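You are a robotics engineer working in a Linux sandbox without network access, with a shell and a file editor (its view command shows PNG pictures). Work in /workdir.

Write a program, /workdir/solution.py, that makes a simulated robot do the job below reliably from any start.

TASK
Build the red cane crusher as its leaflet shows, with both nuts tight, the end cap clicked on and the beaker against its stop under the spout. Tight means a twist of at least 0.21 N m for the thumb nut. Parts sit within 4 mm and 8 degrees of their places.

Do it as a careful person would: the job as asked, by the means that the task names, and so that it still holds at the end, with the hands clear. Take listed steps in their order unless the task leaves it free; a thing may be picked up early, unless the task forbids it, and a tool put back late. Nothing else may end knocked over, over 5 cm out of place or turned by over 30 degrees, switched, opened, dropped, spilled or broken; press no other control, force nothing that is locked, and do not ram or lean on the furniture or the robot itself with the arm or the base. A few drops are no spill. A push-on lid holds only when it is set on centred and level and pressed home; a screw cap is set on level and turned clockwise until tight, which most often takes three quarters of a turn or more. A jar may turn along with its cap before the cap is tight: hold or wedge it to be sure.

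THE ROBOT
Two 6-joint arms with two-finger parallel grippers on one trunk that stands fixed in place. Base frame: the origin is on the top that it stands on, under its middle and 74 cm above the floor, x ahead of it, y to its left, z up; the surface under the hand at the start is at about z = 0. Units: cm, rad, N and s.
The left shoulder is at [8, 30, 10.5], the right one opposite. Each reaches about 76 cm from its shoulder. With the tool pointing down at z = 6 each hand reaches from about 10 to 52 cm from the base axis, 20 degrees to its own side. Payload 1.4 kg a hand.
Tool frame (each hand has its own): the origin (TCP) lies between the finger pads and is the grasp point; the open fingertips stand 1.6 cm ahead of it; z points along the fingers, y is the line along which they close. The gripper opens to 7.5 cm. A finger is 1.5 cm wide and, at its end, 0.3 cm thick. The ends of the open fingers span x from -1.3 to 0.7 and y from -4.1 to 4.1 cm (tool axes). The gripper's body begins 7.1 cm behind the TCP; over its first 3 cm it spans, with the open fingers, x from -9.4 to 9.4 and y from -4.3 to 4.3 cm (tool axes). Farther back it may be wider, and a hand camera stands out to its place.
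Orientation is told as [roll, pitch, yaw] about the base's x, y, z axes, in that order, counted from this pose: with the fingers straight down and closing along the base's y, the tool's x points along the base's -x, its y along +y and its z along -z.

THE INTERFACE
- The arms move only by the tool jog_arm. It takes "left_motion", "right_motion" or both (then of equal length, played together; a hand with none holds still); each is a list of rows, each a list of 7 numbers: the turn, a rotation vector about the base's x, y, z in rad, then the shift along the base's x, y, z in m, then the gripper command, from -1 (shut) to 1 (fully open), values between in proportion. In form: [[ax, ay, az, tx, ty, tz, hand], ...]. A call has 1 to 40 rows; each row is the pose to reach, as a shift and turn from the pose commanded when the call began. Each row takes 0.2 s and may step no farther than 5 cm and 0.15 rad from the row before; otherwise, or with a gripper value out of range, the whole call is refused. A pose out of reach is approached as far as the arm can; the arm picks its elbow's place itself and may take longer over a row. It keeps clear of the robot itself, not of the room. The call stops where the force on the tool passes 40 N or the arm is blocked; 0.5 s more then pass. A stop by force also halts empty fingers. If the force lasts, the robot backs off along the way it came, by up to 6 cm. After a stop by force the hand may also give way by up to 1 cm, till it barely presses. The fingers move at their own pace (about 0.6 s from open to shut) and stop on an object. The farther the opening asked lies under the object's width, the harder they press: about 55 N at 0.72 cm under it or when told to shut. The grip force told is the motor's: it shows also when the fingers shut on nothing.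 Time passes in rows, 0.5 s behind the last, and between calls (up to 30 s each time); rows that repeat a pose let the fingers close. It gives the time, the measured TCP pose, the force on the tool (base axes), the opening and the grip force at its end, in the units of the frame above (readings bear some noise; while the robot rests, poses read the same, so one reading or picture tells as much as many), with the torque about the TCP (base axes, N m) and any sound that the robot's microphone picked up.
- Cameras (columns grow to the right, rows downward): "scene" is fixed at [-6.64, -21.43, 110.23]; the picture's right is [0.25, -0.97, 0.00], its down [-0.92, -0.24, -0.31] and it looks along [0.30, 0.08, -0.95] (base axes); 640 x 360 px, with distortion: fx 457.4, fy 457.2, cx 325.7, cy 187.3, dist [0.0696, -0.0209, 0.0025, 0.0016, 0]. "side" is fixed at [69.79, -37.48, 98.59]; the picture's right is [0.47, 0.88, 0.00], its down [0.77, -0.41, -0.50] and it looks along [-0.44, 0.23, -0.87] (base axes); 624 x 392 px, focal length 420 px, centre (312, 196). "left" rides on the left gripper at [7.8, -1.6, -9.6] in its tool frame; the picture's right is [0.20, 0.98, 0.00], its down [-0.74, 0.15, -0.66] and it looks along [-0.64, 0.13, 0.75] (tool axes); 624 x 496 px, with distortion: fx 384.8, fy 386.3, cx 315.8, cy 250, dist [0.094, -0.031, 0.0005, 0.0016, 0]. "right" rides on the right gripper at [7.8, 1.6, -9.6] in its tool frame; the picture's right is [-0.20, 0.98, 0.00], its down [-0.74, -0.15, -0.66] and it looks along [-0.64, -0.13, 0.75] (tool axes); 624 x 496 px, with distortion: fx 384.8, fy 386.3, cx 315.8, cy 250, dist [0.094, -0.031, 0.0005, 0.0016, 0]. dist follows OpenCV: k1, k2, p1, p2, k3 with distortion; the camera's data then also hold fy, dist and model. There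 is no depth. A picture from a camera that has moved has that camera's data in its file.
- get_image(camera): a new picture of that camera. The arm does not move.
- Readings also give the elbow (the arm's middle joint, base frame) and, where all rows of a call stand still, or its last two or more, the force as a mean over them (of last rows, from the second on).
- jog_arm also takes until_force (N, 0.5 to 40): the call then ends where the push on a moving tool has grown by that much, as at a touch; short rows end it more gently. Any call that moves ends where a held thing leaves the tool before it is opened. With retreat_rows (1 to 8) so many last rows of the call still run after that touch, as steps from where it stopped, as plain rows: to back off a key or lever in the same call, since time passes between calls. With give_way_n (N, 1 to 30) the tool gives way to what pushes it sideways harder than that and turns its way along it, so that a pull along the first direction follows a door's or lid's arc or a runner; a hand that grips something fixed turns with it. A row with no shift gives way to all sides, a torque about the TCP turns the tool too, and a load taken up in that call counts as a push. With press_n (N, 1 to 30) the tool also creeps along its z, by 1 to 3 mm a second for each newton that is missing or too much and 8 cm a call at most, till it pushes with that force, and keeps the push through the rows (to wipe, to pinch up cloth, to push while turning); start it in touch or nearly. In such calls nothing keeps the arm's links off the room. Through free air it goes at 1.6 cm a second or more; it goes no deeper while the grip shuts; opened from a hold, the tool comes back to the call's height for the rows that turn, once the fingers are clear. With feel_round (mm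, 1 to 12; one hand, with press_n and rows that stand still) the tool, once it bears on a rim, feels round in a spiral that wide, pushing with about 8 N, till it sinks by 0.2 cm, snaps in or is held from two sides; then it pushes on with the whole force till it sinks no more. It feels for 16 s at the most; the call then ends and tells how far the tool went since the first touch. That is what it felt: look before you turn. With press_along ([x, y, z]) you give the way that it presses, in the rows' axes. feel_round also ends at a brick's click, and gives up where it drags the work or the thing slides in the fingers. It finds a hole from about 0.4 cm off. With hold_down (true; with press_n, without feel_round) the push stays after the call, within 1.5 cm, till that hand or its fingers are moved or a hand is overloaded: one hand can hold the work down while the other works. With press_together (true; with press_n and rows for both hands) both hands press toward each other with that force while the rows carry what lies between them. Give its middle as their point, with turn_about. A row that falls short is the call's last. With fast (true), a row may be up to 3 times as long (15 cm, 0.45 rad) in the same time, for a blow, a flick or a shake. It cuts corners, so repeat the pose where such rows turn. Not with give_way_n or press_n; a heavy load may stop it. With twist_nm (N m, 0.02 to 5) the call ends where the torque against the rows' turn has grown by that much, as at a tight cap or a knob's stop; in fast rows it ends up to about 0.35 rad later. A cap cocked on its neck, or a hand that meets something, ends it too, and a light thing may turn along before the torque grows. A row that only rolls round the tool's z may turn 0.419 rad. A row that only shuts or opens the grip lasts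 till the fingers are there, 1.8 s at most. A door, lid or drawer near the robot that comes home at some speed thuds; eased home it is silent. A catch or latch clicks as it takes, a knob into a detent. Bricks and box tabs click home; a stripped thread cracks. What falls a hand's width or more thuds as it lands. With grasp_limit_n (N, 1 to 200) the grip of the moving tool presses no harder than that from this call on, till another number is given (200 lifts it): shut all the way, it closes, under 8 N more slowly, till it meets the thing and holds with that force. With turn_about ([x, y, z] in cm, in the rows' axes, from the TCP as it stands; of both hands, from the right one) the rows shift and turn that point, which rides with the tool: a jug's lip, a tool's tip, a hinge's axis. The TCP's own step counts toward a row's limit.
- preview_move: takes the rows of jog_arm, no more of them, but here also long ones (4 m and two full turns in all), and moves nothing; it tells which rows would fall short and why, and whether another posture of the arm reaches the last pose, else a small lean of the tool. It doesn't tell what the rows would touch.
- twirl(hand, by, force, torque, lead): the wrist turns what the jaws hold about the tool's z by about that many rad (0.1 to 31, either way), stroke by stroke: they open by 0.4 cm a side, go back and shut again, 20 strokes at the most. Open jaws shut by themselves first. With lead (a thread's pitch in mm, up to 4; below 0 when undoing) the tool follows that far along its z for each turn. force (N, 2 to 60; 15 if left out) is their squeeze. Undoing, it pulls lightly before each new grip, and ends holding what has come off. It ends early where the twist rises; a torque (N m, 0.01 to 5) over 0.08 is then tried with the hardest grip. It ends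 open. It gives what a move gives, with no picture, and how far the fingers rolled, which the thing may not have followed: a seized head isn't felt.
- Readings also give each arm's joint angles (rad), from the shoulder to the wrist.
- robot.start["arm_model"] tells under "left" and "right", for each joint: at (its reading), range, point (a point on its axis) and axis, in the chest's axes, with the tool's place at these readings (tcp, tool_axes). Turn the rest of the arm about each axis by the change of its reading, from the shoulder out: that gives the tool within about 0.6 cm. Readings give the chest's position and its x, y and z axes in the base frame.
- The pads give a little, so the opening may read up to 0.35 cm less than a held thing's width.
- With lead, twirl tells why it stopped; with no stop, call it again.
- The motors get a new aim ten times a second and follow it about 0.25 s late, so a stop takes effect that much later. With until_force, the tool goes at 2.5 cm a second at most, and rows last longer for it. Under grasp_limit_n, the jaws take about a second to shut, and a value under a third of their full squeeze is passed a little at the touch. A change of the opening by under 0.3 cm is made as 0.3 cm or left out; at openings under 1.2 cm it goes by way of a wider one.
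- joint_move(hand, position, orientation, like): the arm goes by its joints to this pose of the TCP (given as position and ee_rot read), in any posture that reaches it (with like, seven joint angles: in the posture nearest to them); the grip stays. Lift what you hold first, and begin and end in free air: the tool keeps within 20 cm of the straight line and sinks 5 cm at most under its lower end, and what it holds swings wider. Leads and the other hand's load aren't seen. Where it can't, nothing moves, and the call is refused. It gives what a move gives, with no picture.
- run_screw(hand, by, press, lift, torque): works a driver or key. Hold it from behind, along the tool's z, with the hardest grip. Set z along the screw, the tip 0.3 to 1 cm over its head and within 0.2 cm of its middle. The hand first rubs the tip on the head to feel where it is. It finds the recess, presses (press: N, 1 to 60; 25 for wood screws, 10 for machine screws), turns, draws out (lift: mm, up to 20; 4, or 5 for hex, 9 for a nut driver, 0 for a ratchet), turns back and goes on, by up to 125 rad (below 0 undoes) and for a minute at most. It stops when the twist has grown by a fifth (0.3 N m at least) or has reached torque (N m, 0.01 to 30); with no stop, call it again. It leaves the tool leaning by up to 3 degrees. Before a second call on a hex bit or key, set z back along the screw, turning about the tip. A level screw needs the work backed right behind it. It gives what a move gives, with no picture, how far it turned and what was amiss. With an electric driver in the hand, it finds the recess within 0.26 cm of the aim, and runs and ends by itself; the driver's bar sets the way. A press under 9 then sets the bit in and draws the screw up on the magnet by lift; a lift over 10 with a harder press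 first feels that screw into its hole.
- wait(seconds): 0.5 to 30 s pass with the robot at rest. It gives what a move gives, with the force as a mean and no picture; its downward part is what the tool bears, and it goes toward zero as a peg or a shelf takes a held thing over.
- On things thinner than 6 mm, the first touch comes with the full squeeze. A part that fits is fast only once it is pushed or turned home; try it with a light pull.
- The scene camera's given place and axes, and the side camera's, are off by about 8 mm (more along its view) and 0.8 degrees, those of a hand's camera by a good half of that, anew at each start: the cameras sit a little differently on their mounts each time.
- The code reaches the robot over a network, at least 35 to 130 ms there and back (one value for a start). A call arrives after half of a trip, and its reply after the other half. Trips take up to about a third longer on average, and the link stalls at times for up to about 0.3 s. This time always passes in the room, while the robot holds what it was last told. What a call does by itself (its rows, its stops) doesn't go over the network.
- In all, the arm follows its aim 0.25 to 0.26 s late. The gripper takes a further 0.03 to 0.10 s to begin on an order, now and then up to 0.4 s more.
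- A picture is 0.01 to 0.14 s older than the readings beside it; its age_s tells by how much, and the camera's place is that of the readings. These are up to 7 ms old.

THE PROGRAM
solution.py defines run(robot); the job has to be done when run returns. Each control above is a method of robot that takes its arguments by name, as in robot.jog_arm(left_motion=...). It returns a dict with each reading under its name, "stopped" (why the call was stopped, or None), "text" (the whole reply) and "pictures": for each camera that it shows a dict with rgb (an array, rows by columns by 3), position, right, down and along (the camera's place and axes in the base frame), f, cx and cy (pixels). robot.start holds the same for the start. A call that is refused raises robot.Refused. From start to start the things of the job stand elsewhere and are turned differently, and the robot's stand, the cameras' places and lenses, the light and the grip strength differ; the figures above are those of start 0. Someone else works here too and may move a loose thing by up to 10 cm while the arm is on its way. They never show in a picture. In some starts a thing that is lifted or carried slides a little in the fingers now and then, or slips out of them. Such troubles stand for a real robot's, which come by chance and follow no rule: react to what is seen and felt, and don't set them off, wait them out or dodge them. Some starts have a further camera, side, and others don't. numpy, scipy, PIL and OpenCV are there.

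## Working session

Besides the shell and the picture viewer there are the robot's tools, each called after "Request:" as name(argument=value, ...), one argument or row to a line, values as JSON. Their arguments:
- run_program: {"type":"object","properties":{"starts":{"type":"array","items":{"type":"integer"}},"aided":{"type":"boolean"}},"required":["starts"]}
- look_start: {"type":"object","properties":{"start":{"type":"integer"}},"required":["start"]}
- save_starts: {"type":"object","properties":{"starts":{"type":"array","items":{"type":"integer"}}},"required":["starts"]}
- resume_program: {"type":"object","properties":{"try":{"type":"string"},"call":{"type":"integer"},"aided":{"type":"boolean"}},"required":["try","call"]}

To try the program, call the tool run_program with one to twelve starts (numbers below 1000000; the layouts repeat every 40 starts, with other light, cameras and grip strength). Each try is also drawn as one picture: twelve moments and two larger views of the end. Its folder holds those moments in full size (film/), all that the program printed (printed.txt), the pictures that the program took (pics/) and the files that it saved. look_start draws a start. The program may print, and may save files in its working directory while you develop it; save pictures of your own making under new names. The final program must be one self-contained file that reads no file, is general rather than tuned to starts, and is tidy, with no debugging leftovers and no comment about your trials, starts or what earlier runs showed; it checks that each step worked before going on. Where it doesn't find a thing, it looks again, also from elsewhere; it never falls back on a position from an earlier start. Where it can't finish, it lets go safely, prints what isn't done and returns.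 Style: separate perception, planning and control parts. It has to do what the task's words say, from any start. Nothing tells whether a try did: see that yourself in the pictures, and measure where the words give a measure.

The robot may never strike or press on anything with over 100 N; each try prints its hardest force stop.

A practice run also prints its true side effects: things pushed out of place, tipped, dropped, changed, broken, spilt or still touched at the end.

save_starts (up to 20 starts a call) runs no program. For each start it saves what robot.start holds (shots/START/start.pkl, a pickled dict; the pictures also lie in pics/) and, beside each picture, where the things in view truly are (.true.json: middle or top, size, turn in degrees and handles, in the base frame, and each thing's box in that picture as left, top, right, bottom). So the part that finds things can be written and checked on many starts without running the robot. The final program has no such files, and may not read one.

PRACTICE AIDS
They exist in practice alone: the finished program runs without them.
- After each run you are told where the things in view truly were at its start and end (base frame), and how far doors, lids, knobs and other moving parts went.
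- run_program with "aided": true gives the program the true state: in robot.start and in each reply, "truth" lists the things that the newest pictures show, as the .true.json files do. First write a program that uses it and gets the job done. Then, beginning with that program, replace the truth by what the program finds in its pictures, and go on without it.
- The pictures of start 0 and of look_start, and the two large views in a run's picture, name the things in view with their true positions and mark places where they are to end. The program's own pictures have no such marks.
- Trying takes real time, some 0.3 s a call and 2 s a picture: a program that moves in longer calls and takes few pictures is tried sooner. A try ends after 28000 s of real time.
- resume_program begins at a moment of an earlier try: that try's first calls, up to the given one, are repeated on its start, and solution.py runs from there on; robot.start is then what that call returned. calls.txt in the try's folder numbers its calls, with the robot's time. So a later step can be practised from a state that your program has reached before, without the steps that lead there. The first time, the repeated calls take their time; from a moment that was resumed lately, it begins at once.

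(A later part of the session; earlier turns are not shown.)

View /workdir/tmp/a.png

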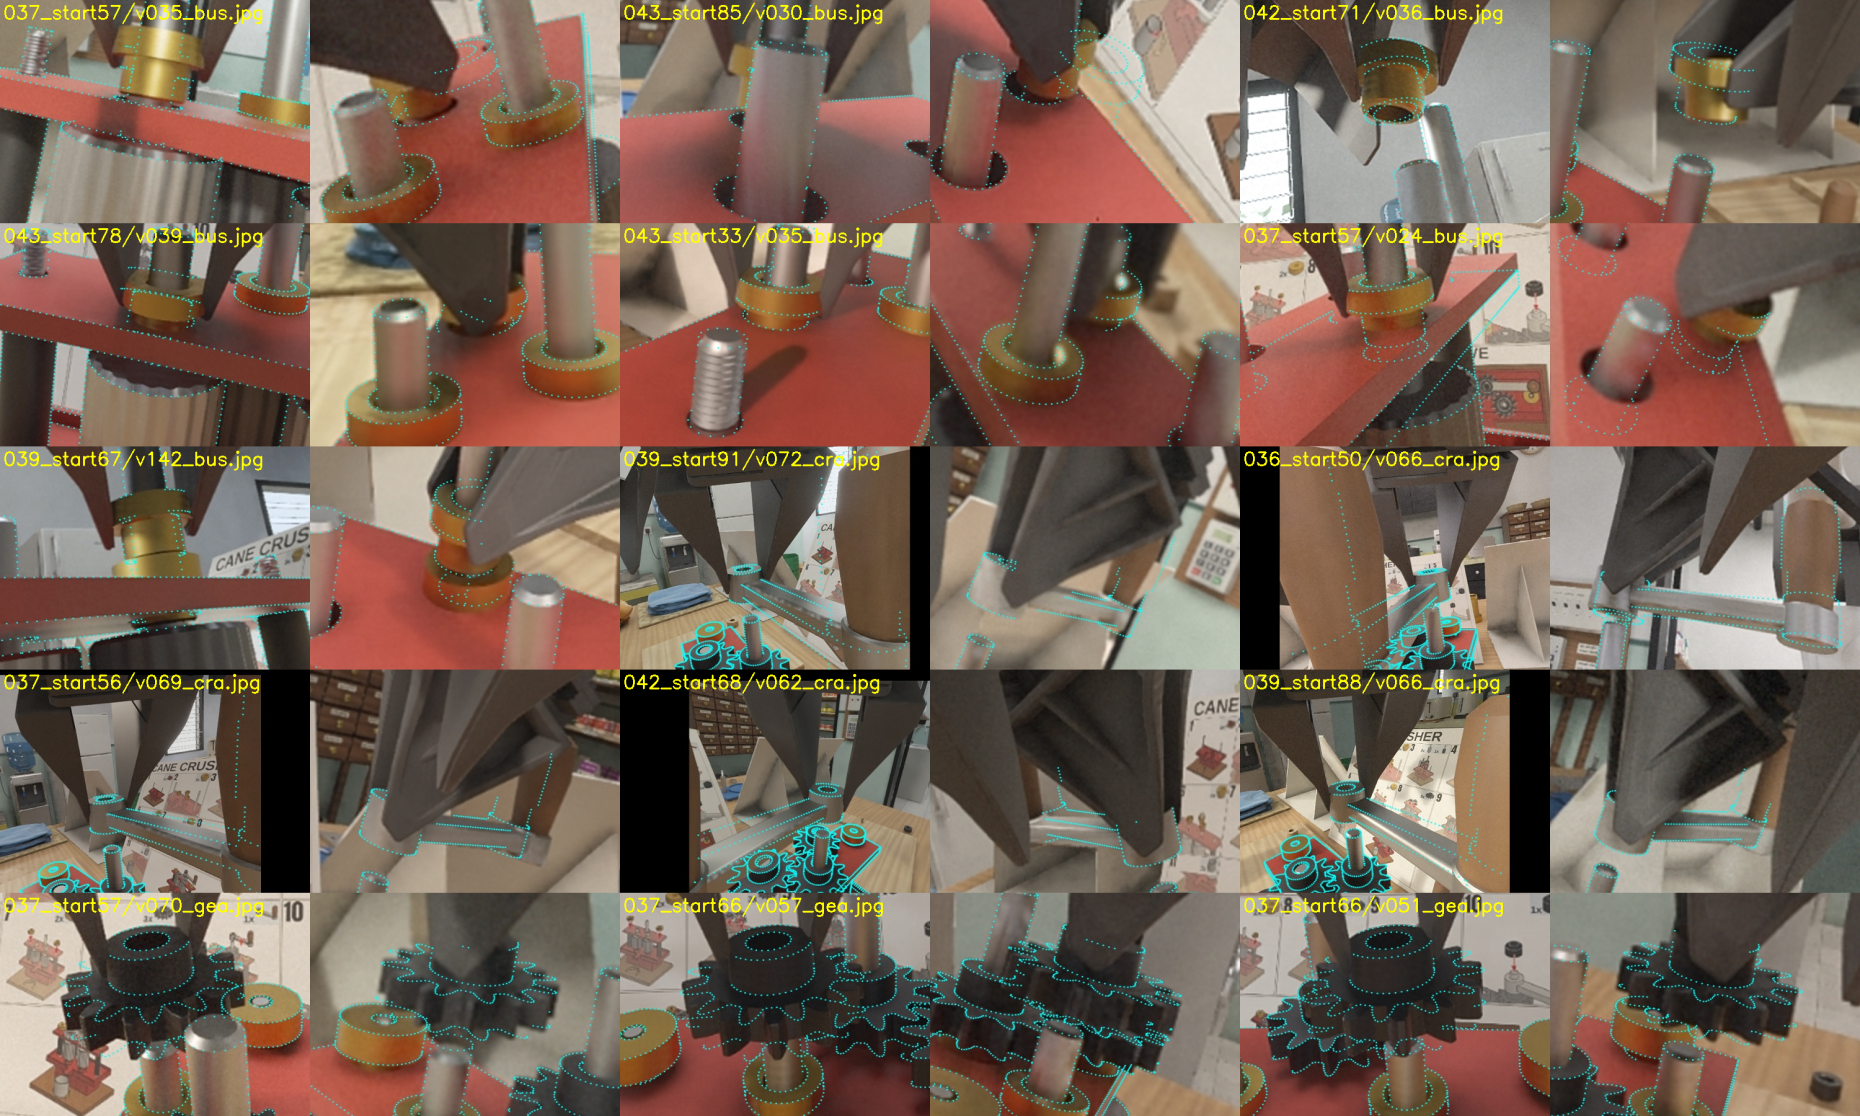

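```bash
cd /workdir && cat > dev/holds.py <<'E'
# cases of a held part at its first measure, from dev runs
import re
def hold_cases(runs,seats):
    for run in runs:
        T=open(f'/workdir/runs/{run}/log.txt').read();meta=pickle.load(open(f'/workdir/runs/{run}/meta.pkl','rb'))
        for k in seats:
            m=re.search(r'== checkpoint (\d+) s%02d (.*?)(== checkpoint|\Z)'%k,T,re.S)
            if not m: continue
            n0,txt=int(m.group(1)),m.group(2);o=re.search(r'\noff \[(.*?)\] tilt \[(.*?)\] yaw (\S+)',txt)
            if not o or 'TROUBLE' in txt[:o.start()] or 'inspect' in txt[:o.start()]: continue
            me=re.findall(r'measure (.*)',txt[:o.start()])
            if not me or me[-1].count('held')<2: continue
            pair=next(((a,b) for a,b in zip(meta,meta[1:]) if a['n']>n0 and b['n']==a['n']+1 and a['cam']!=b['cam']),None)
            if not pair: continue
            S,val=ck_scene(f'{run}/ck_{n0:03d}_s{k:02d}');kind=SEATS[k].kind;h=pair[0]['cam']
            P=[runpic(run,x['n'],val,{h:kind.mass}) for x in pair];S.parts=[p for p in S.parts if p.seat]
            M=Arm(h);M.values=val[h];find_crusher(S,P)
            t=np.array(o.group(2).split(),float)*DEG;ax=np.r_[t,np.sqrt(1-t@t)]
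            at=S.base.frame.at@pose(SEATS[k].place)@pose(np.array(o.group(1).split(),float),rot_onto(Z,ax))@spin(float(o.group(3))*DEG)
            part=Part(kind,Frame(inverse(P[0].frame.at)@at,None,P[0].frame));mount=M.mount();axis=(mount@part.frame.at)[:3,2]
            turn=np.kron(np.eye(2),mount[:3,:3]);cov=doubt(np.array([.7,2,.7])*DEG,(.12,.05,.12));cov[:3,:3]+=np.outer(axis,axis)*(4*DEG)**2*(kind.fold>0);part.frame.cov=turn.T@cov@turn
            yield run,k,S,P,part,mount
E
python3 - <<'E'
exec(open('/workdir/dev/sub.py').read())
import inspect
print(open('/workdir/dev/sub.py').read())
s=open('/workdir/src/g_track.py').read()
a=s.index('def find_in_hand');b=s.index('def straighten_rolls')
open('/workdir/tmp/old_fih.py','w').write(s[a:b].replace('def find_in_hand','def old_find_in_hand'))
new='''def turned_poses(part, at, pads):
    """For a held part's pose in its camera's frame: those turned about its axis, and the shifts to try them with."""
    turns = np.arange(-15, 16, 1.5) * DEG if part.kind.fold else np.zeros(0)
    steps = np.arange(-0.2, 0.21, 0.05)
    return at @ spin(turns), lattice(steps, [0], steps) @ pads[:3, :3].T


def slid_poses(part, at, pads):
    """Likewise those swung between the pads and slid along the line of sight; the shifts slide them across it."""
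    shape, normal = part.kind.shape, pads[:3, 1]
    across, span = unit(np.cross(normal, carry(at, shape.middle))), 2.4 if shape.size > 4 else 1.2
    swings = turn_about(carry(pads, 0.7 * Z), rot_about(normal, np.arange(-45, 46, 5) * DEG)) @ at
    poses = [shifted(swing, depth * np.cross(normal, across))
             for swing in swings for depth in np.arange(-span, span + 0.01, 0.6)]
    return poses, np.outer(np.arange(-span, span + 0.01, 0.04), across)


def find_in_hand(part, pictures, mount, screens=()):
    """Fits a held part's pose to pictures, the first of which is its own hand's; it may have turned, slid and swung
    between the pads. Tells how well it then agrees with them."""
    shape, before = part.kind.shape, part.frame.at
    part.frame.parent, camera = pictures[0].frame, pictures[0].frame.at
    kept = [picture.frame.cov for picture in pictures]
    for picture in pictures:
        picture.frame.cov = None

    def settled(start, reaches):
        part.frame.at = start
        for some in (reaches, (2.5, 2, 1.6)):
            outlines = [Outline(picture, shape, part.frame, screens) for picture in pictures]
            settle(outlines, {part.frame: start}, some, keep=False)
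        return agreement(outlines)[0], part.frame.at

    fit, at = settled(before, (2.5,))
    if fit < 0.75:
        fit, at = max((fit + 0.05, at), settled(before, (6, 3, 3)), key=lambda found: found[0])
    for poses_near, least in ((turned_poses, 0.35), (slid_poses, 0.5)):
        if fit < 0.6:
            poses, shifts = poses_near(part, at, inverse(mount))
            found = [seek(shape, camera @ each, pictures, shifts @ camera[:3, :3].T, screens) for each in poses]
            found = [settled(inverse(camera) @ start, (3, 3)) for _, start in sorted(found, key=lambda f: -f[0])[:6]]
            fit, at = max([(fit, at)] + [f for f in found if f[0] > max(fit + 0.1, least)], key=lambda f: f[0])
    part.frame.at = at
    for picture, cov in zip(pictures, kept):
        picture.frame.cov = cov
    log("hold", round(fit, 2), step_between(mount @ before, mount @ at) * [57, 57, 57, 1, 1, 1], len(pictures))
    return fit


'''
open('/workdir/src/g_track.py','w').write(s[:a]+new+s[b:])
E
cat > tmp/s6.py <<'E'
exec(open('/workdir/dev/lib.py').read());exec(open('/workdir/dev/holds.py').read());exec(open('/workdir/tmp/old_fih.py').read())
log=snap=lambda *a:None
rng=np.random.default_rng(0);seats=eval(sys.argv[1]);runs=[r.split('/')[-1] for g in sys.argv[2:] for r in sorted(glob.glob('/workdir/runs/'+g))]
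def err(part,a,b):
    c=np.array([[0,0,0],[0,0,part.kind.shape.middle[2]*2]]+[[8,0,0]]*(part.kind in(CRANK,PLATE)));return norm(carry(a,c)-carry(b,c)).max()
for run,k,S,P,part,mount in hold_cases(runs,seats):
    a0=part.frame.at;f0=agreement([Outline(p,part.kind.shape,part.frame,S.screens()) for p in P])[0]
    t=time.time();f1=find_in_hand(part,P[:1],mount);t=time.time()-t;a1=part.frame.at;f2=find_in_hand(part,P,mount,S.screens());good=part.frame.at
    line='%s %2d %-10s logged %.2f one %.2f both %.2f moved %.2f %.2f spin %3.0f %.1fs |'%(run,k,part.kind.name,f0,f1,f2,err(part,a0,a1),err(part,a0,good),step_between(a0,good)[:3]@a0[:3,2]/DEG,t)
    pads=inverse(mount);sp=2.3 if part.kind.shape.size>4 else .9
    for _ in range(2):
        sw=turn_about(carry(pads,.7*Z),rot_about(pads[:3,1],rng.uniform(-20,20)*DEG));d=good[:3,2]*rng.uniform(-sp,sp)+pads[:3,:3]@(rng.uniform(-.4,.4,3)*[1,0,1]);start=shifted(sw@good,d)
        for f in (old_find_in_hand,find_in_hand):
            part.frame.at=start;x=f(part,P[:1],mount);line+=' %.2f/%.1f'%(x,err(part,good,part.frame.at))
        line+=' |'
    print(line,flush=True)
E
(timeout 400 python3 tmp/s6.py "[3,4]" "042_start*" > tmp/s6a.txt 2>&1 &); timeout 400 python3 tmp/s6.py "[14,15,17]" "042_start6*" "037_start5*" "037_start66" > tmp/s6b.txt 2>&1; sleep 3; cat tmp/s6a.txt tmp/s6b.txt
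```

```text
def sub(f,a,b,n=1):
    f=f if '/' in f else [x for x in __import__('glob').glob('/workdir/src/%s*.py'%f)][0]
    s=open(f).read();assert a in s,(f,a);open(f,'w').write(s.replace(a,b) if n==0 else s.replace(a,b,n))
def between(f,a,b,new):
    """replace from the start of a up to (not including) b; b None = to the end"""
    f=f if '/' in f else [x for x in __import__('glob').glob('/workdir/src/%s*.py'%f)][0]
    s=open(f).read();i=s.index(a);j=len(s) if b is None else s.index(b,i+1);open(f,'w').write(s[:i]+new+s[j:])

042_start44  3 long roll  logged 0.71 one 0.73 both 0.80 moved 0.05 0.04 spin  -0 0.0s | 0.65/0.1 0.67/0.1 | 0.68/0.1 0.65/0.1 |
042_start44  4 short roll logged 0.61 one 0.66 both 0.65 moved 0.09 0.04 spin   0 0.0s | 0.12/3.2 0.52/0.4 | 0.17/2.7 0.59/0.1 |
042_start52  3 long roll  logged 0.76 one 0.86 both 0.76 moved 0.06 0.02 spin   0 0.0s | 0.11/3.6 0.73/0.7 | 0.37/2.0 0.69/0.6 |
042_start52  4 short roll logged 0.68 one 0.80 both 0.73 moved 0.20 0.07 spin  -0 0.0s | 0.69/0.2 0.68/0.2 | 0.74/0.3 0.72/0.3 |
042_start58  3 long roll  logged 0.49 one 0.72 both 0.61 moved 0.40 0.34 spin  -0 0.0s | 0.72/0.1 0.75/0.3 | 0.71/0.8 0.75/0.3 |
042_start58  4 short roll logged 0.44 one 0.67 both 0.63 moved 0.18 0.12 spin  -0 0.0s | 0.68/0.2 0.55/0.8 | 0.62/0.2 0.65/0.2 |
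042_start62  4 short roll logged 0.59 one 0.44 both 0.67 moved 0.07 0.11 spin   0 1.1s | 0.15/1.3 0.15/1.3 | 0.14/1.5 0.14/1.5 |
042_start67  3 long roll  logged 0.66 one 0.58 both 0.72 moved 0.05 0.05 spin   0 1.1s | 0.14/2.2 0.59/0.2 | 0.68/0.4 0.56/0.3 |
042_start67  4 short roll logged 0.60 one 0.61 both 0.70 moved 0.12 0.19 spin  -0 0.0s | 0.57/0.1 0.57/0.1 | 0.56/0.0 0.57/0.0 |
042_start68  3 long roll  logged 0.64 one 0.66 both 0.69 moved 0.03 0.01 spin  -0 0.0s | 0.18/3.1 0.18/3.1 | 0.11/3.7 0.11/3.7 |
042_start68  4 short roll logged 0.62 one 0.74 both 0.68 moved 0.07 0.01 spin  -0 0.0s | 0.69/0.1 0.52/0.2 | 0.63/0.2 0.69/0.2 |
042_start69  3 long roll  logged 0.27 one 0.72 both 0.77 moved 2.87 2.92 spin   0 1.0s | 0.26/2.6 0.26/2.6 | 0.32/2.5 0.32/2.5 |
042_start71  3 long roll  logged 0.50 one 0.64 both 0.57 moved 0.26 0.20 spin  -0 0.0s | 0.60/0.2 0.69/1.6 | 0.16/2.8 0.58/0.1 |
042_start71  4 short roll logged 0.63 one 0.39 both 0.68 moved 0.09 0.02 spin  -0 1.0s | 0.19/0.7 0.19/0.7 | 0.39/1.6 0.39/1.6 |
042_start72  3 long roll  logged 0.25 one 0.56 both 0.66 moved 2.68 2.29 spin  -0 1.1s | 0.58/0.4 0.72/0.3 | 0.16/3.9 0.16/3.9 |
042_start72  4 short roll logged 0.63 one 0.70 both 0.69 moved 0.04 0.05 spin   0 0.0s | 0.66/0.2 0.65/0.2 | 0.09/2.6 0.51/0.3 |
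042_start76  3 long roll  logged 0.73 one 0.75 both 0.78 moved 0.03 0.01 spin   0 0.0s | 0.64/0.1 0.67/0.2 | 0.53/0.6 0.68/0.2 |
042_start76  4 short roll logged 0.62 one 0.38 both 0.67 moved 0.07 0.06 spin  -0 1.0s | 0.15/2.2 0.15/2.2 | 0.13/1.7 0.13/1.7 |
042_start62 14 gear       logged 0.26 one 0.72 both 0.70 moved 0.15 0.09 spin  16 0.1s | 0.72/0.0 0.72/0.1 | 0.72/0.1 0.72/0.1 |
042_start62 15 gear       logged 0.23 one 0.70 both 0.67 moved 0.16 0.08 spin   8 0.1s | 0.70/0.1 0.70/0.0 | 0.70/0.1 0.70/0.2 |
042_start62 17 crank      logged 0.32 one 0.50 both 0.57 moved 0.20 0.21 spin   1 1.3s | 0.19/4.1 0.19/4.1 | 0.11/1.9 0.11/1.9 |
042_start67 14 gear       logged 0.48 one 0.63 both 0.58 moved 0.07 0.08 spin   0 0.0s | 0.58/0.0 0.60/0.1 | 0.60/0.1 0.58/0.0 |
042_start67 15 gear       logged 0.47 one 0.66 both 0.58 moved 0.05 0.05 spin   0 0.0s | 0.60/0.0 0.60/0.0 | 0.59/0.0 0.61/0.3 |
042_start67 17 crank      logged 0.51 one 0.55 both 0.65 moved 0.09 0.22 spin   1 1.2s | 0.15/1.5 0.15/1.5 | 0.60/0.3 0.53/0.2 |
042_start68 14 gear       logged 0.51 one 0.74 both 0.68 moved 0.07 0.10 spin   0 0.0s | 0.70/0.3 0.70/0.3 | 0.69/0.1 0.70/0.2 |
042_start68 15 gear       logged 0.51 one 0.77 both 0.74 moved 0.08 0.11 spin   0 0.0s | 0.72/0.1 0.72/0.2 | 0.69/0.0 0.69/0.0 |
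042_start69 14 gear       logged 0.67 one 0.76 both 0.74 moved 0.09 0.02 spin  -0 0.0s | 0.75/0.0 0.76/0.2 | 0.77/0.1 0.77/0.2 |
042_start69 15 gear       logged 0.67 one 0.77 both 0.75 moved 0.04 0.03 spin  -0 0.0s | 0.77/0.1 0.77/0.1 | 0.77/0.1 0.77/0.0 |
042_start69 17 crank      logged 0.71 one 0.76 both 0.77 moved 0.07 0.09 spin   1 0.0s | 0.66/0.5 0.18/1.3 | 0.56/0.6 0.19/0.8 |
037_start56 14 gear       logged 0.52 one 0.76 both 0.65 moved 0.03 0.07 spin  -0 0.0s | 0.71/0.1 0.62/0.2 | 0.70/0.0 0.69/0.0 |
037_start56 15 gear       logged 0.37 one 0.71 both 0.64 moved 0.14 0.13 spin   0 0.0s | 0.67/0.1 0.66/0.2 | 0.66/0.2 0.66/0.0 |
037_start56 17 crank      logged 0.29 one 0.53 both 0.63 moved 1.03 1.08 spin  -7 1.3s | 0.18/0.7 0.45/0.8 | 0.07/1.4 0.07/1.4 |
037_start57 14 gear       logged 0.53 one 0.75 both 0.66 moved 0.06 0.06 spin  -0 0.0s | 0.69/0.2 0.69/0.2 | 0.70/0.1 0.58/0.6 |
037_start57 15 gear       logged 0.58 one 0.76 both 0.68 moved 0.07 0.05 spin  -0 0.0s | 0.77/0.2 0.77/0.1 | 0.73/0.0 0.77/0.1 |
037_start57 17 crank      logged 0.38 one 0.22 both 0.52 moved 0.11 0.12 spin   1 1.0s | 0.13/1.2 0.13/1.2 | 0.11/2.3 0.11/2.3 |
037_start59 15 gear       logged 0.26 one 0.79 both 0.69 moved 0.10 0.14 spin   0 0.0s | 0.73/0.0 0.73/0.0 | 0.73/0.0 0.73/0.1 |
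037_start59 17 crank      logged 0.51 one 0.57 both 0.59 moved 0.07 0.08 spin   0 1.1s | 0.12/2.1 0.12/2.1 | 0.11/2.4 0.11/2.4 |
037_start66 14 gear       logged 0.55 one 0.78 both 0.77 moved 0.05 0.10 spin   0 0.0s | 0.77/0.0 0.78/0.1 | 0.77/0.0 0.78/0.3 |
037_start66 15 gear       logged 0.19 one 0.69 both 0.67 moved 0.18 0.12 spin -19 0.1s | 0.69/0.1 0.69/0.2 | 0.68/0.0 0.68/0.0 |
037_start66 17 crank      logged 0.35 one 0.55 both 0.60 moved 0.11 0.07 spin   0 1.1s | 0.18/1.7 0.18/1.7 | 0.08/1.4 0.08/1.4 |
```

```bash
cd /workdir && python3 - <<'E'
exec(open('/workdir/dev/sub.py').read())
between('g_track','def turned_poses','def straighten_rolls','''def seek_turned(part, at, pictures, screens):
    """The best starts for a held part's pose, if it may have turned about its axis."""
    shifts = lattice(*[np.arange(-0.15, 0.16, 0.05)] * 3)
    turns = np.arange(-15, 16, 1.5) * DEG if part.kind.fold else []
    found = [seek(part.kind.shape, at @ spin(turn), pictures, shifts, screens) for turn in turns]
    return [start for _, start in sorted(found, key=lambda each: -each[0])[:3]]


def seek_slid(part, at, pictures, screens, pads):
    """The same, if it may have swung and slid between the pads."""
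    shape, normal, span = part.kind.shape, pads[:3, 1], 2.4 if part.kind.shape.size > 4 else 1.2
    across = unit(np.cross(normal, carry(at, shape.middle) - pictures[0].eye()))

    def ranked(start, pivot, swings, depths, width):
        poses = turn_about(pivot, rot_about(normal, swings * DEG)) @ start
        shifts = np.outer(np.arange(-width, width + 0.01, 0.04), across)
        found = [seek(shape, shifted(each, depth * np.cross(normal, across)), pictures, shifts, screens)
                 for each in poses for depth in depths]
        return [each for _, each in sorted(found, key=lambda each: -each[0])]

    rough = ranked(at, carry(pads, 0.7 * Z), np.arange(-44, 45, 4), np.arange(-span, span + 0.01, 0.6), span)
    return [ranked(each, carry(each, shape.middle), np.arange(-3, 4, 1.5), (-0.25, 0, 0.25), 0.2)[0]
            for each in rough[:8]]


def find_in_hand(part, pictures, mount, screens=()):
    """Fits a held part's pose to pictures, the first of which is its own hand's; it may have turned, slid and swung
    between the pads. Tells how well it then agrees with them."""
    shape, before = part.kind.shape, part.frame.at
    part.frame.parent, camera = pictures[0].frame, pictures[0].frame.at
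    kept = [picture.frame.cov for picture in pictures]
    for picture in pictures:
        picture.frame.cov = None

    def settled(start, reaches):
        part.frame.at = start
        for some in (reaches, (2.5, 2, 1.6)):
            outlines = [Outline(picture, shape, part.frame, screens) for picture in pictures]
            settle(outlines, {part.frame: start}, some, keep=False)
        return agreement(outlines)[0], part.frame.at

    def best_of(starts, least):
        found = [settled(inverse(camera) @ start, (3, 3)) for start in starts]
        return max([(fit, at)] + [each for each in found if each[0] > least], key=lambda each: each[0])

    fit, at = settled(before, (2.5,))
    if fit < 0.75:
        fit, at = max((fit + 0.05, at), settled(before, (6, 3, 3)), key=lambda found: found[0])
    if fit < 0.6:
        fit, at = best_of(seek_turned(part, camera @ at, pictures, screens), max(fit + 0.1, 0.35))
    if fit < 0.6:
        fit, at = best_of(seek_slid(part, camera @ at, pictures, screens, camera @ inverse(mount)),
                          max(fit + 0.1, min(fit + 0.2, 0.5), 0.35 if shape.size > 4 else 0.5))
    part.frame.at = at
    for picture, cov in zip(pictures, kept):
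        picture.frame.cov = cov
    log("hold", round(fit, 2), step_between(mount @ before, mount @ at) * [57, 57, 57, 1, 1, 1], len(pictures))
    return fit


''')
E
sed -i 's/for f in (old_find_in_hand,find_in_hand):/for f in (find_in_hand,):/' tmp/s6.py
(timeout 400 python3 tmp/s6.py "[3,4]" "042_start*" > tmp/s6a.txt 2>&1 &); timeout 400 python3 tmp/s6.py "[0,9,17]" "042_start6*" "037_start5*" "037_start66" > tmp/s6b.txt 2>&1; sleep 5; cut -c5- tmp/s6a.txt tmp/s6b.txt
```

```text
start44  3 long roll  logged 0.71 one 0.73 both 0.80 moved 0.05 0.04 spin  -0 0.0s | 0.67/0.0 | 0.68/0.1 |
start44  4 short roll logged 0.61 one 0.66 both 0.65 moved 0.09 0.04 spin   0 0.0s | 0.66/0.2 | 0.65/0.2 |
start52  3 long roll  logged 0.76 one 0.86 both 0.76 moved 0.06 0.02 spin   0 0.0s | 0.86/0.2 | 0.86/0.4 |
start52  4 short roll logged 0.68 one 0.80 both 0.73 moved 0.20 0.07 spin  -0 0.0s | 0.77/0.0 | 0.76/0.1 |
start58  3 long roll  logged 0.49 one 0.72 both 0.61 moved 0.40 0.34 spin  -0 0.0s | 0.75/0.3 | 0.75/0.3 |
start58  4 short roll logged 0.44 one 0.67 both 0.63 moved 0.18 0.12 spin  -0 0.0s | 0.65/0.2 | 0.69/0.2 |
start62  4 short roll logged 0.59 one 0.44 both 0.67 moved 0.07 0.11 spin   0 1.5s | 0.39/0.1 | 0.39/0.2 |
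start67  3 long roll  logged 0.66 one 0.58 both 0.72 moved 0.05 0.05 spin   0 1.5s | 0.67/0.4 | 0.67/0.4 |
start67  4 short roll logged 0.60 one 0.61 both 0.70 moved 0.12 0.19 spin  -0 0.0s | 0.61/0.3 | 0.61/0.3 |
start68  3 long roll  logged 0.64 one 0.66 both 0.69 moved 0.03 0.01 spin  -0 0.0s | 0.39/0.5 | 0.62/0.2 |
start68  4 short roll logged 0.62 one 0.74 both 0.68 moved 0.07 0.01 spin  -0 0.0s | 0.71/0.1 | 0.71/0.1 |
start69  3 long roll  logged 0.27 one 0.73 both 0.76 moved 2.83 2.92 spin   0 1.3s | 0.74/0.1 | 0.53/2.1 |
start71  3 long roll  logged 0.50 one 0.64 both 0.57 moved 0.26 0.20 spin  -0 0.0s | 0.70/0.8 | 0.69/1.4 |
start71  4 short roll logged 0.63 one 0.39 both 0.68 moved 0.09 0.02 spin  -0 1.4s | 0.19/0.7 | 0.39/1.6 |
start72  3 long roll  logged 0.25 one 0.61 both 0.71 moved 2.32 2.30 spin  -0 1.4s | 0.72/0.3 | 0.47/2.9 |
start72  4 short roll logged 0.63 one 0.70 both 0.69 moved 0.04 0.05 spin   0 0.0s | 0.67/0.1 | 0.51/0.2 |
start76  3 long roll  logged 0.73 one 0.75 both 0.78 moved 0.03 0.01 spin   0 0.0s | 0.71/0.1 | 0.70/0.0 |
start76  4 short roll logged 0.62 one 0.38 both 0.67 moved 0.07 0.06 spin  -0 1.4s | 0.15/2.2 | 0.13/1.7 |
start62  0 bush       logged 0.68 one 0.75 both 0.73 moved 0.02 0.02 spin  -0 0.0s | 0.70/0.1 | 0.69/0.0 |
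start62  9 bush       logged 0.43 one 0.67 both 0.60 moved 0.08 0.15 spin  -0 0.0s | 0.64/0.3 | 0.64/0.3 |
start62 17 crank      logged 0.32 one 0.50 both 0.57 moved 0.20 0.21 spin   1 1.6s | 0.42/0.9 | 0.11/1.9 |
start67  0 bush       logged 0.64 one 0.76 both 0.69 moved 0.05 0.02 spin  -0 0.0s | 0.71/0.1 | 0.72/0.2 |
start67  9 bush       logged 0.67 one 0.69 both 0.72 moved 0.05 0.05 spin  -0 0.0s | 0.65/0.2 | 0.65/0.3 |
start67 17 crank      logged 0.51 one 0.55 both 0.65 moved 0.09 0.22 spin   1 1.6s | 0.62/0.1 | 0.62/0.1 |
start68  0 bush       logged 0.59 one 0.70 both 0.63 moved 0.01 0.01 spin   0 0.0s | 0.56/0.4 | 0.65/0.1 |
start68  9 bush       logged 0.48 one 0.72 both 0.65 moved 0.09 0.07 spin  -0 0.0s | 0.68/0.1 | 0.66/0.1 |
start69  0 bush       logged 0.65 one 0.74 both 0.70 moved 0.05 0.03 spin   0 0.0s | 0.68/0.1 | 0.69/0.1 |
start69  9 bush       logged 0.50 one 0.72 both 0.69 moved 0.11 0.07 spin  -0 0.0s | 0.67/0.3 | 0.67/0.3 |
start69 17 crank      logged 0.71 one 0.76 both 0.77 moved 0.07 0.09 spin   1 0.0s | 0.72/0.4 | 0.74/0.2 |
start56  0 bush       logged 0.65 one 0.76 both 0.71 moved 0.04 0.04 spin  -0 0.0s | 0.74/0.3 | 0.61/1.6 |
start56  9 bush       logged 0.55 one 0.70 both 0.68 moved 0.07 0.07 spin  -0 0.0s | 0.68/0.5 | 0.69/0.3 |
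start56 17 crank      logged 0.29 one 0.55 both 0.63 moved 1.10 1.10 spin  -7 1.5s | 0.48/0.8 | 0.48/0.6 |
start57  0 bush       logged 0.68 one 0.78 both 0.73 moved 0.04 0.02 spin  -0 0.0s | 0.74/0.4 | 0.74/0.0 |
start57  9 bush       logged 0.61 one 0.73 both 0.70 moved 0.10 0.08 spin   0 0.0s | 0.69/0.1 | 0.60/2.4 |
start57 17 crank      logged 0.38 one 0.22 both 0.52 moved 0.11 0.12 spin   1 1.2s | 0.13/1.2 | 0.11/2.3 |
start59  0 bush       logged 0.64 one 0.72 both 0.69 moved 0.05 0.03 spin  -0 0.0s | 0.68/0.1 | 0.68/0.2 |
start59  9 bush       logged 0.59 one 0.71 both 0.69 moved 0.05 0.09 spin   0 0.0s | 0.67/0.2 | 0.66/0.2 |
start59 17 crank      logged 0.51 one 0.57 both 0.59 moved 0.07 0.08 spin   0 1.5s | 0.52/0.0 | 0.38/1.2 |
start66  0 bush       logged 0.63 one 0.76 both 0.68 moved 0.03 0.03 spin   0 0.0s | 0.71/0.1 | 0.71/0.1 |
start66  9 bush       logged 0.53 one 0.70 both 0.60 moved 0.03 0.17 spin   0 0.0s | 0.65/0.2 | 0.65/0.3 |
start66 17 crank      logged 0.35 one 0.55 both 0.60 moved 0.11 0.07 spin   0 1.6s | 0.46/0.3 | 0.57/0.1 |
```

```bash
cd /workdir && python3 - <<'E'
exec(open('/workdir/dev/sub.py').read())
f='/workdir/dev/holds.py'
s=open(f).read()
a=s.index("            n0,txt=");
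s=s[:a]+'''            n0,txt=int(m.group(1)),m.group(2);offs=list(re.finditer(r'\\noff \\[(.*?)\\] tilt \\[(.*?)\\] yaw (\\S+)',txt))
            pairs=[(a,b) for a,b in zip(meta,meta[1:]) if a['n']>n0 and b['n']==a['n']+1 and a['cam']!=b['cam']]
            for j,(o,pair) in enumerate(zip(offs[:most],pairs)):
                if 'TROUBLE' in txt[:o.start()] or 'inspect' in txt[:o.start()]: break
                me=re.findall(r'measure (.*)',txt[:o.start()])
                if not me or me[-1].count('held')<2: break
                holds=re.findall(r'\\nhold (\\S+) .*?\\] 1',txt[:o.start()].replace('\\n  ',' '))
                if float(holds[-1])>below: continue
                S,val=ck_scene(f'{run}/ck_{n0:03d}_s{k:02d}');kind=SEATS[k].kind;h=pair[0]['cam']
                P=[runpic(run,x['n'],val,{h:kind.mass}) for x in pair];S.parts=[p for p in S.parts if p.seat]
                M=Arm(h);M.values=val[h];find_crusher(S,P)
                t=np.array(o.group(2).split(),float)*DEG;ax=np.r_[t,np.sqrt(1-t@t)]
                at=S.base.frame.at@pose(SEATS[k].place)@pose(np.array(o.group(1).split(),float),rot_onto(Z,ax))@spin(float(o.group(3))*DEG)
                part=Part(kind,Frame(inverse(P[0].frame.at)@at,None,P[0].frame));mount=M.mount();axis=(mount@part.frame.at)[:3,2]
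                turn=np.kron(np.eye(2),mount[:3,:3]);cov=doubt(np.array([.7,2,.7])*DEG,(.12,.05,.12));cov[:3,:3]+=np.outer(axis,axis)*(4*DEG)**2*(kind.fold>0);part.frame.cov=turn.T@cov@turn
                yield run,k+j/10,S,P,part,mount
'''
s=s.replace('def hold_cases(runs,seats):','def hold_cases(runs,seats,most=1,below=2):')
open(f,'w').write(s)
sub('g_track','''        found = [settled(inverse(camera) @ start, (3, 3)) for start in starts]
        return max([(fit, at)] + [each for each in found if each[0] > least], key=lambda each: each[0])
''','''        found = [settled(inverse(camera) @ start, (3, 3)) for start in starts]
        return max((each for each in found if each[0] > least), default=(fit, at),
                   key=lambda each: each[0] - 0.2 * norm(each[1][:3, 2] - before[:3, 2]))
''')
E
cat > tmp/s7.py <<'E'
exec(open('/workdir/dev/lib.py').read());exec(open('/workdir/dev/holds.py').read());exec(open('/workdir/tmp/old_fih.py').read())
log=snap=lambda *a:None
seats=eval(sys.argv[1]);runs=[r.split('/')[-1] for g in sys.argv[2:] for r in sorted(glob.glob('/workdir/runs/'+g))];n=0
def err(part,a,b):
    c=np.array([[0,0,0],[0,0,part.kind.shape.middle[2]*2]]+[[8,0,0]]*(part.kind in(CRANK,PLATE)));return norm(carry(a,c)-carry(b,c)).max()
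for run,k,S,P,part,mount in hold_cases(runs,seats,3,.62):
    a0=part.frame.at;c0=[p.frame.at for p in P];f0=agreement([Outline(p,part.kind.shape,part.frame,S.screens()) for p in P])[0];line='%s %4.1f %-10s logged %.2f'%(run,k,part.kind.name,f0);E=[];n+=1
    for f in (old_find_in_hand,find_in_hand):
        part.frame.at=a0
        for p,c in zip(P,c0): p.frame.at=c
        f1=f(part,P[:1],mount);e1=err(part,a0,part.frame.at);f2=find_crusher(S,P,part)[part][0]
        if f2<.55: f(part,P,mount,S.screens());f2=find_crusher(S,P,part)[part][0]
        e2=err(part,a0,part.frame.at);line+=' | one %.2f/%.1f both %.2f/%.1f'%(f1,e1,f2,e2);E+=[e1,e2]
    if max(E)>.35: print(line,flush=True)
print(n,'cases')
E
(timeout 420 python3 tmp/s7.py "range(20)" "042_start*" > tmp/s7a.txt 2>&1 &); timeout 420 python3 tmp/s7.py "range(20)" "043_start*" > tmp/s7b.txt 2>&1; sleep 5; cut -c5- tmp/s7a.txt tmp/s7b.txt
```

```text
start62 19.1 beaker     logged 0.28 | one 0.44/0.1 both 0.45/0.2 | one 0.55/0.6 both 0.59/0.7
start69  3.0 long roll  logged 0.27 | one 0.39/0.0 both 0.27/0.1 | one 0.73/2.8 both 0.76/2.9
start69  8.2 top plate  logged 0.54 | one 0.12/0.2 both 0.85/0.6 | one 0.52/0.6 both 0.85/0.6
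start72  3.0 long roll  logged 0.25 | one 0.36/0.3 both 0.62/1.9 | one 0.61/2.3 both 0.66/2.2
start72  3.1 long roll  logged 0.20 | one 0.29/0.0 both 0.24/0.2 | one 0.50/2.4 both 0.57/2.7
start72  3.2 long roll  logged 0.19 | one 0.29/0.0 both 0.20/0.1 | one 0.53/3.4 both 0.52/3.1
start72 17.0 crank      logged 0.35 | one 0.27/0.1 both 0.44/0.1 | one 0.49/1.2 both 0.57/1.3
ases
start39 17.0 crank      logged 0.44 | one 0.45/0.1 both 0.46/0.2 | one 0.63/0.7 both 0.64/0.7
start82 15.2 gear       logged 0.22 | one 0.32/0.1 both 0.25/0.0 | one 0.69/0.2 both 0.63/0.4
start82 17.1 crank      logged 0.40 | one 0.30/0.1 both 0.58/0.7 | one 0.30/0.1 both 0.58/0.7
start85  9.1 bush       logged 0.09 | one 0.56/0.1 both 0.27/0.5 | one 0.56/0.1 both 0.28/0.5
start85  9.2 bush       logged 0.11 | one 0.58/0.0 both 0.17/0.4 | one 0.58/0.0 both 0.46/1.5
start95  8.2 top plate  logged 0.93 | one 0.59/0.0 both 0.96/0.0 | one 0.78/11.3 both 0.96/0.1
ases
```

```bash
cd /workdir && tail -qn1 tmp/s7a.txt tmp/s7b.txt; cat > tmp/s8.py <<'E'
exec(open('/workdir/dev/lib.py').read());exec(open('/workdir/dev/holds.py').read())
log=snap=lambda *a:None;ims=[]
for runs,seats,want in ((['043_start95'],[8],8.2),(['042_start62'],[19],19.1),(['043_start85'],[9],9.2),(['043_start39'],[17],17.0)):
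  for run,k,S,P,part,mount in hold_cases(runs,seats,3):
    if k!=want: continue
    for j in range(2):
        o=Outline(P[0],part.kind.shape,part.frame);print(k,agreement([o]),(mount@part.frame.at)[:3,3],(mount@part.frame.at)[:3,2]);ims.append(draw(o,400,1.3))
        find_in_hand(part,P[:1],mount)
mont(ims,4,'/workdir/tmp/a.png',1)
E
python3 tmp/s8.py
```

```text
34 cases
36 cases
8.2 (np.float64(0.5375094925992406), np.float64(262.85348000794716)) [-0.3   0.09  7.55] [-0.99  0.01 -0.13]
8.2 (np.float64(0.7822069152576016), np.float64(203.94050678535427)) [-5.22  0.09  3.84] [-0.71  0.   -0.71]
19.1 (np.float64(0.2925984094177854), np.float64(112.0)) [-2.52  0.1   3.16] [ 0.64 -0.01 -0.77]
19.1 (np.float64(0.546029244789682), np.float64(127.92686768957638)) [-2.5   0.1   2.56] [ 0.72 -0.01 -0.7 ]
9.2 (np.float64(0.5187584855088648), np.float64(84.91659396886362)) [ 0.53 -0.08  3.03] [-0.79  0.   -0.61]
9.2 (np.float64(0.5331658215321985), np.float64(84.9246584509799)) [ 0.51 -0.08  3.01] [-0.79  0.   -0.61]
17.0 (np.float64(0.3588380719675321), np.float64(141.3285712704362)) [0.74 0.07 2.3 ] [-0.56  0.01 -0.83]
17.0 (np.float64(0.638363561931634), np.float64(161.26928994099754)) [0.83 0.05 2.2 ] [-0.58 -0.01 -0.82]
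```

View /workdir/tmp/a.png

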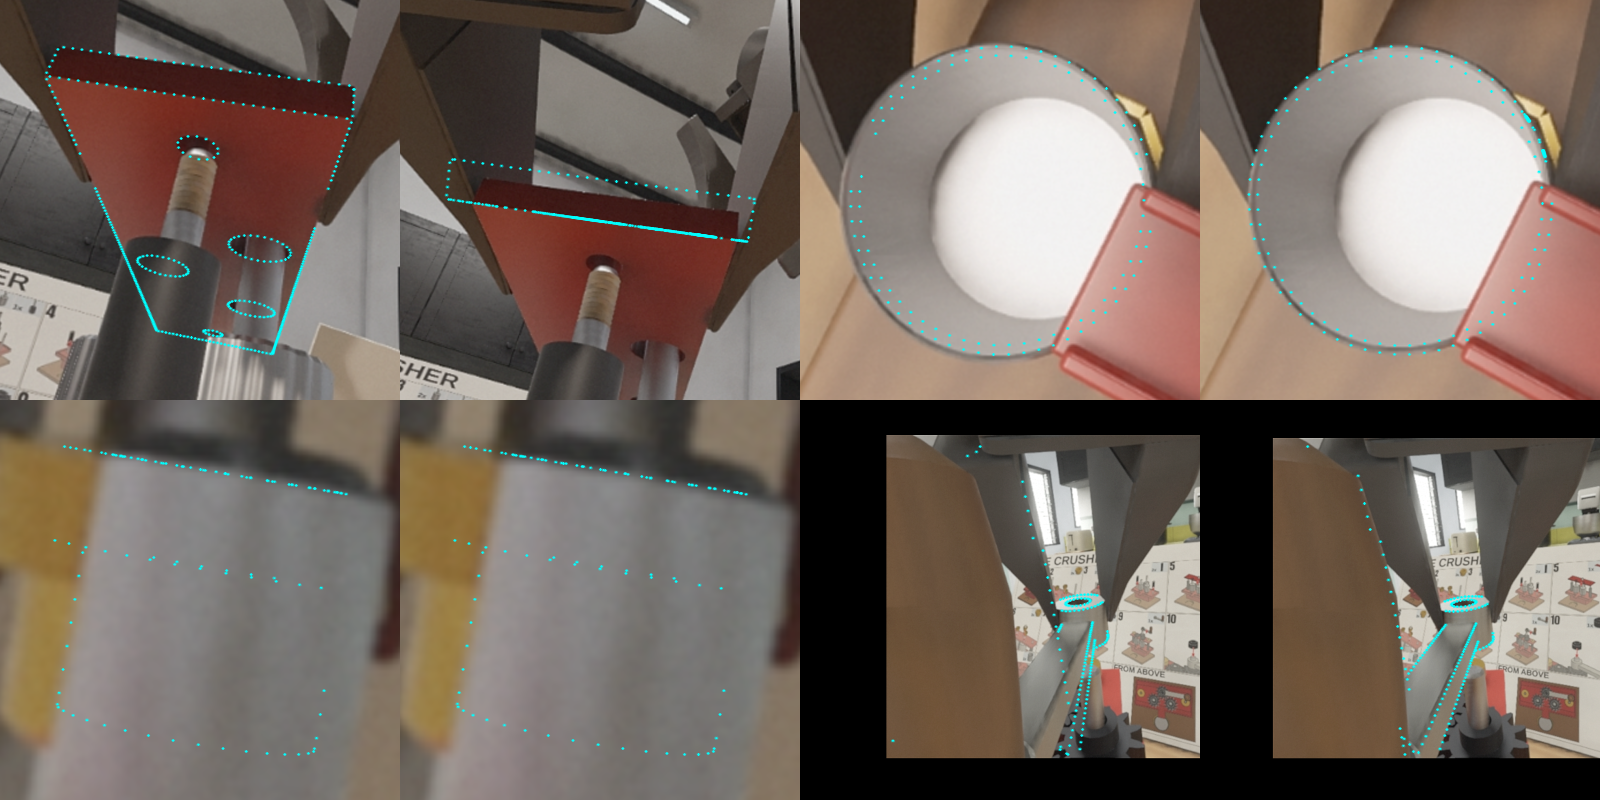

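```bash
cd /workdir && python3 - <<'E'
exec(open('/workdir/dev/sub.py').read())
sub('g_track','''        found = [settled(inverse(camera) @ start, (3, 3)) for start in starts]
        return max((each for each in found if each[0] > least), default=(fit, at),
                   key=lambda each: each[0] - 0.2 * norm(each[1][:3, 2] - before[:3, 2]))
''','''        best, merit = (fit, at), fit + 0.08
        for other_fit, other in (settled(inverse(camera) @ start, (3, 3)) for start in starts):
            plain = other_fit * Outline(pictures[0], shape, part.frame).distinct()
            other_merit = plain - 0.25 * norm(other[:3, 2] - before[:3, 2])
            if other_fit > least and other_merit > merit:
                best, merit = (other_fit, other), other_merit
        return best
''')
sub('g_track',"best_of(seek_turned(part, camera @ at, pictures, screens), max(fit + 0.1, 0.35))","best_of(seek_turned(part, camera @ at, pictures, screens), 0.35)")
sub('g_track',"max(fit + 0.1, min(fit + 0.2, 0.5), 0.35 if shape.size > 4 else 0.5))","np.clip(fit + 0.2, 0.35, 0.5) if shape.size > 4 else 0.5)")
sub('d_sight','''    def scores(self, reach=0, step=1):''','''    def distinct(self):
        """The share of the edges that do not fall on each other in the picture."""
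        _, pixels, _, weights = self.lay()
        return min(len(np.unique(pixels // 4, axis=0)) / (weights.sum() + 1), 1.0)

    def scores(self, reach=0, step=1):''')
E
cat > tmp/s9.py <<'E'
exec(open('/workdir/dev/lib.py').read());exec(open('/workdir/dev/holds.py').read())
log=snap=lambda *a:None
def brass(S,b,p,sc):
    ring=carry(b.frame.world(),1.02*heading(np.arange(24)*np.pi/12)+1.7*Z);v=(p.shows(ring)&unhidden(ring,p.eye(),sc));return '%.2f/%.2f'%(brass_on(S,b,p),v.mean())
R={}
for run,k,S,P,part,mount in hold_cases([r.split('/')[-1] for g in sys.argv[1:] for r in sorted(glob.glob('/workdir/runs/'+g))],range(1,9)):
    f=find_crusher(S,P,part)
    for p,(fit,w) in f.items():
        if p.seat and p.kind is not SLEEVE:
            covered=p.kind is BUSH and S.fitted(SEATS[SEATS.index(p.seat)+3]) is not None
            if not covered: R.setdefault(p.kind.name,[]).append((fit,w,run,k,[brass(S,p,x,S.screens([p])+part.screens()) for x in P] if p.kind is BUSH else ''))
for k,v in R.items():
    v=[x for x in v if x[1]>20];print(k,len(v),np.percentile([x[0] for x in v],[0,1,5,25,50]))
    for x in sorted(v)[:6]: print('   %.2f %.0f'%x[:2],*x[2:])
E
cat > tmp/s10.py <<'E'
exec(open('/workdir/tmp/s3.py').read().split('for ns in ((287')[0])
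log=lambda *a:None
def brass(S,b,p,sc):
    ring=carry(b.frame.world(),1.02*heading(np.arange(24)*np.pi/12)+1.7*Z);v=(p.shows(ring)&unhidden(ring,p.eye(),sc));return '%.2f/%.2f'%(brass_on(S,b,p),v.mean())
for ns in ((287,288),(291,292),(296,297),(302,303)):
    pp=fix(ns,.8,LONG_ROLL.mass);t=time.time()
    f1=find_in_hand(roll,pp[:1],mount);f=find_crusher(S,pp,roll)
    if f[roll][0]<.55: find_in_hand(roll,pp,mount,S.screens());f=find_crusher(S,pp,roll)
    at=inverse(S.base.frame.at@pose(SEATS[3].place))@roll.frame.world();h=mount@roll.frame.at
    print(ns,'%.2f'%f1,np.round(f[roll],2),'off',at[:3,3],'tilt',at[:2,2]/DEG,'held',h[:3,3],h[:3,2],[np.round(f[p],2) for p in f if p.seat],'%.1fs'%(time.time()-t))
P={p.n:p for p in final_pics(run,305,392,M)[0]}
for ns in ((308,310),(313,),(355,356),(376,377)):
    pp=[P[n] for n in ns]
    if ns[0]==355: p=Part(LONG_ROLL,Frame(S.base.frame.at,None));p.sit(SEATS[3],S.base,.25);S.parts.append(p)
    f=find_crusher(S,pp);print(ns,[(np.round(f[p],2),[brass(S,p,x,S.screens([p])) for x in pp]) for p in f if p.kind is BUSH])
E
(timeout 400 python3 tmp/s9.py "042_start*" "043_start*" > tmp/s9.txt 2>&1 &); python3 tmp/s10.py | tail -8; python3 tmp/s8.py; sleep 45; cat tmp/s9.txt
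```

```text
(287, 288) 0.65 [  0.62 256.73] off [-0.85  1.32  0.9 ] tilt [ 1.38 -3.29] held [ 2.67  0.11 11.71] [-0.24 -0.   -0.97] [array([ 0.47, 83.5 ]), array([ 0.51, 37.31]), array([ 0.39, 19.53])] 1.5s
(291, 292) 0.67 [  0.64 243.69] off [-0.91  1.32  0.85] tilt [1.79 0.08] held [ 3.83  0.1  11.03] [-0.35 -0.   -0.94] [array([ 0.51, 40.1 ]), array([ 0.59, 29.08]), array([ 0.35, 22.75])] 1.6s
(296, 297) 0.60 [  0.55 266.27] off [ 2.05 -1.34  0.67] tilt [-4.02 -1.4 ] held [ 1.76  0.07 11.56] [-0.17 -0.   -0.99] [array([ 0.58, 40.79]), array([ 0.69, 86.56]), array([ 0.89, 86.18])] 1.4s
(302, 303) 0.69 [  0.62 268.84] off [1.69 0.37 0.9 ] tilt [-4.95 -2.23] held [ 1.85  0.05 11.52] [-0.18 -0.   -0.98] [array([ 0.81, 52.96]), array([ 0.71, 42.62]), array([ 0.66, 22.11])] 0.1s
(308, 310) [(array([  0.81, 100.49]), ['1.00/1.00', '1.00/1.00']), (array([ 0.31, 96.36]), ['0.00/1.00', '0.00/0.88']), (array([ 0.82, 55.56]), ['0.00/0.00', '0.28/1.00'])]
(313,) [(array([ 0.57, 35.43]), ['0.48/0.83']), (array([ 0.2, 42.3]), ['0.00/1.00']), (array([ 0.49, 31.18]), ['0.00/1.00'])]
(355, 356) [(array([ 0.57, 12.54]), ['0.00/0.00', '0.00/0.00']), (array([ 0.1 , 42.73]), ['0.00/1.00', '0.00/0.00']), (array([ 0.72, 57.76]), ['0.25/1.00', '0.00/0.00'])]
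(376, 377) [(array([0.14, 0.98]), ['0.00/0.00', '0.00/0.00']), (array([  0.14, 130.19]), ['0.00/1.00', '0.00/1.00']), (array([ 0.7 , 99.37]), ['0.58/0.58', '0.11/1.00'])]
8.2 (np.float64(0.5375094925992406), np.float64(262.85348000794716)) [-0.3   0.09  7.55] [-0.99  0.01 -0.13]
8.2 (np.float64(0.5365155692808613), np.float64(262.2358903964631)) [-0.28  0.09  7.53] [-0.99  0.01 -0.13]
19.1 (np.float64(0.2925984094177854), np.float64(112.0)) [-2.52  0.1   3.16] [ 0.64 -0.01 -0.77]
19.1 (np.float64(0.3902629437692888), np.float64(115.0)) [-2.45  0.12  3.08] [ 0.64 -0.   -0.76]
9.2 (np.float64(0.5187584855088648), np.float64(84.91659396886362)) [ 0.53 -0.08  3.03] [-0.79  0.   -0.61]
9.2 (np.float64(0.5331658215321985), np.float64(84.9246584509799)) [ 0.51 -0.08  3.01] [-0.79  0.   -0.61]
17.0 (np.float64(0.3588380719675321), np.float64(141.3285712704362)) [0.74 0.07 2.3 ] [-0.56  0.01 -0.83]
17.0 (np.float64(0.638363561931634), np.float64(161.26928994099754)) [0.83 0.05 2.2 ] [-0.58 -0.01 -0.82]
bush 155 [0.32 0.38 0.54 0.62 0.69]
   0.32 40 042_start58 3.0 ['0.00/0.00', '0.40/1.00']
   0.36 32 043_start33 1.0 ['0.00/0.00', '0.00/0.58']
   0.40 99 042_start67 3.0 ['0.97/1.00', '0.14/1.00']
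   0.50 40 043_start39 5.0 ['0.00/0.00', '0.01/0.79']
   0.53 48 042_start58 3.0 ['0.00/0.00', '0.39/1.00']
   0.53 41 043_start35 3.0 ['0.00/0.00', '0.23/1.00']
long roll 84 [0.54 0.54 0.57 0.65 0.69]
   0.54 89 043_start39 6.0 
   0.54 157 043_start35 8.0 
   0.56 249 043_start82 4.0 
   0.57 195 043_start39 5.0 
   0.57 103 043_start78 8.0 
   0.57 184 042_start76 8.0 
short roll 111 [0.32 0.41 0.54 0.63 0.68]
   0.32 22 042_start76 7.0 
   0.40 48 043_start80 7.0 
   0.45 37 042_start69 8.0 
   0.46 42 043_start33 8.0 
   0.52 70 042_start71 7.0 
   0.53 79 042_start67 6.0 
```

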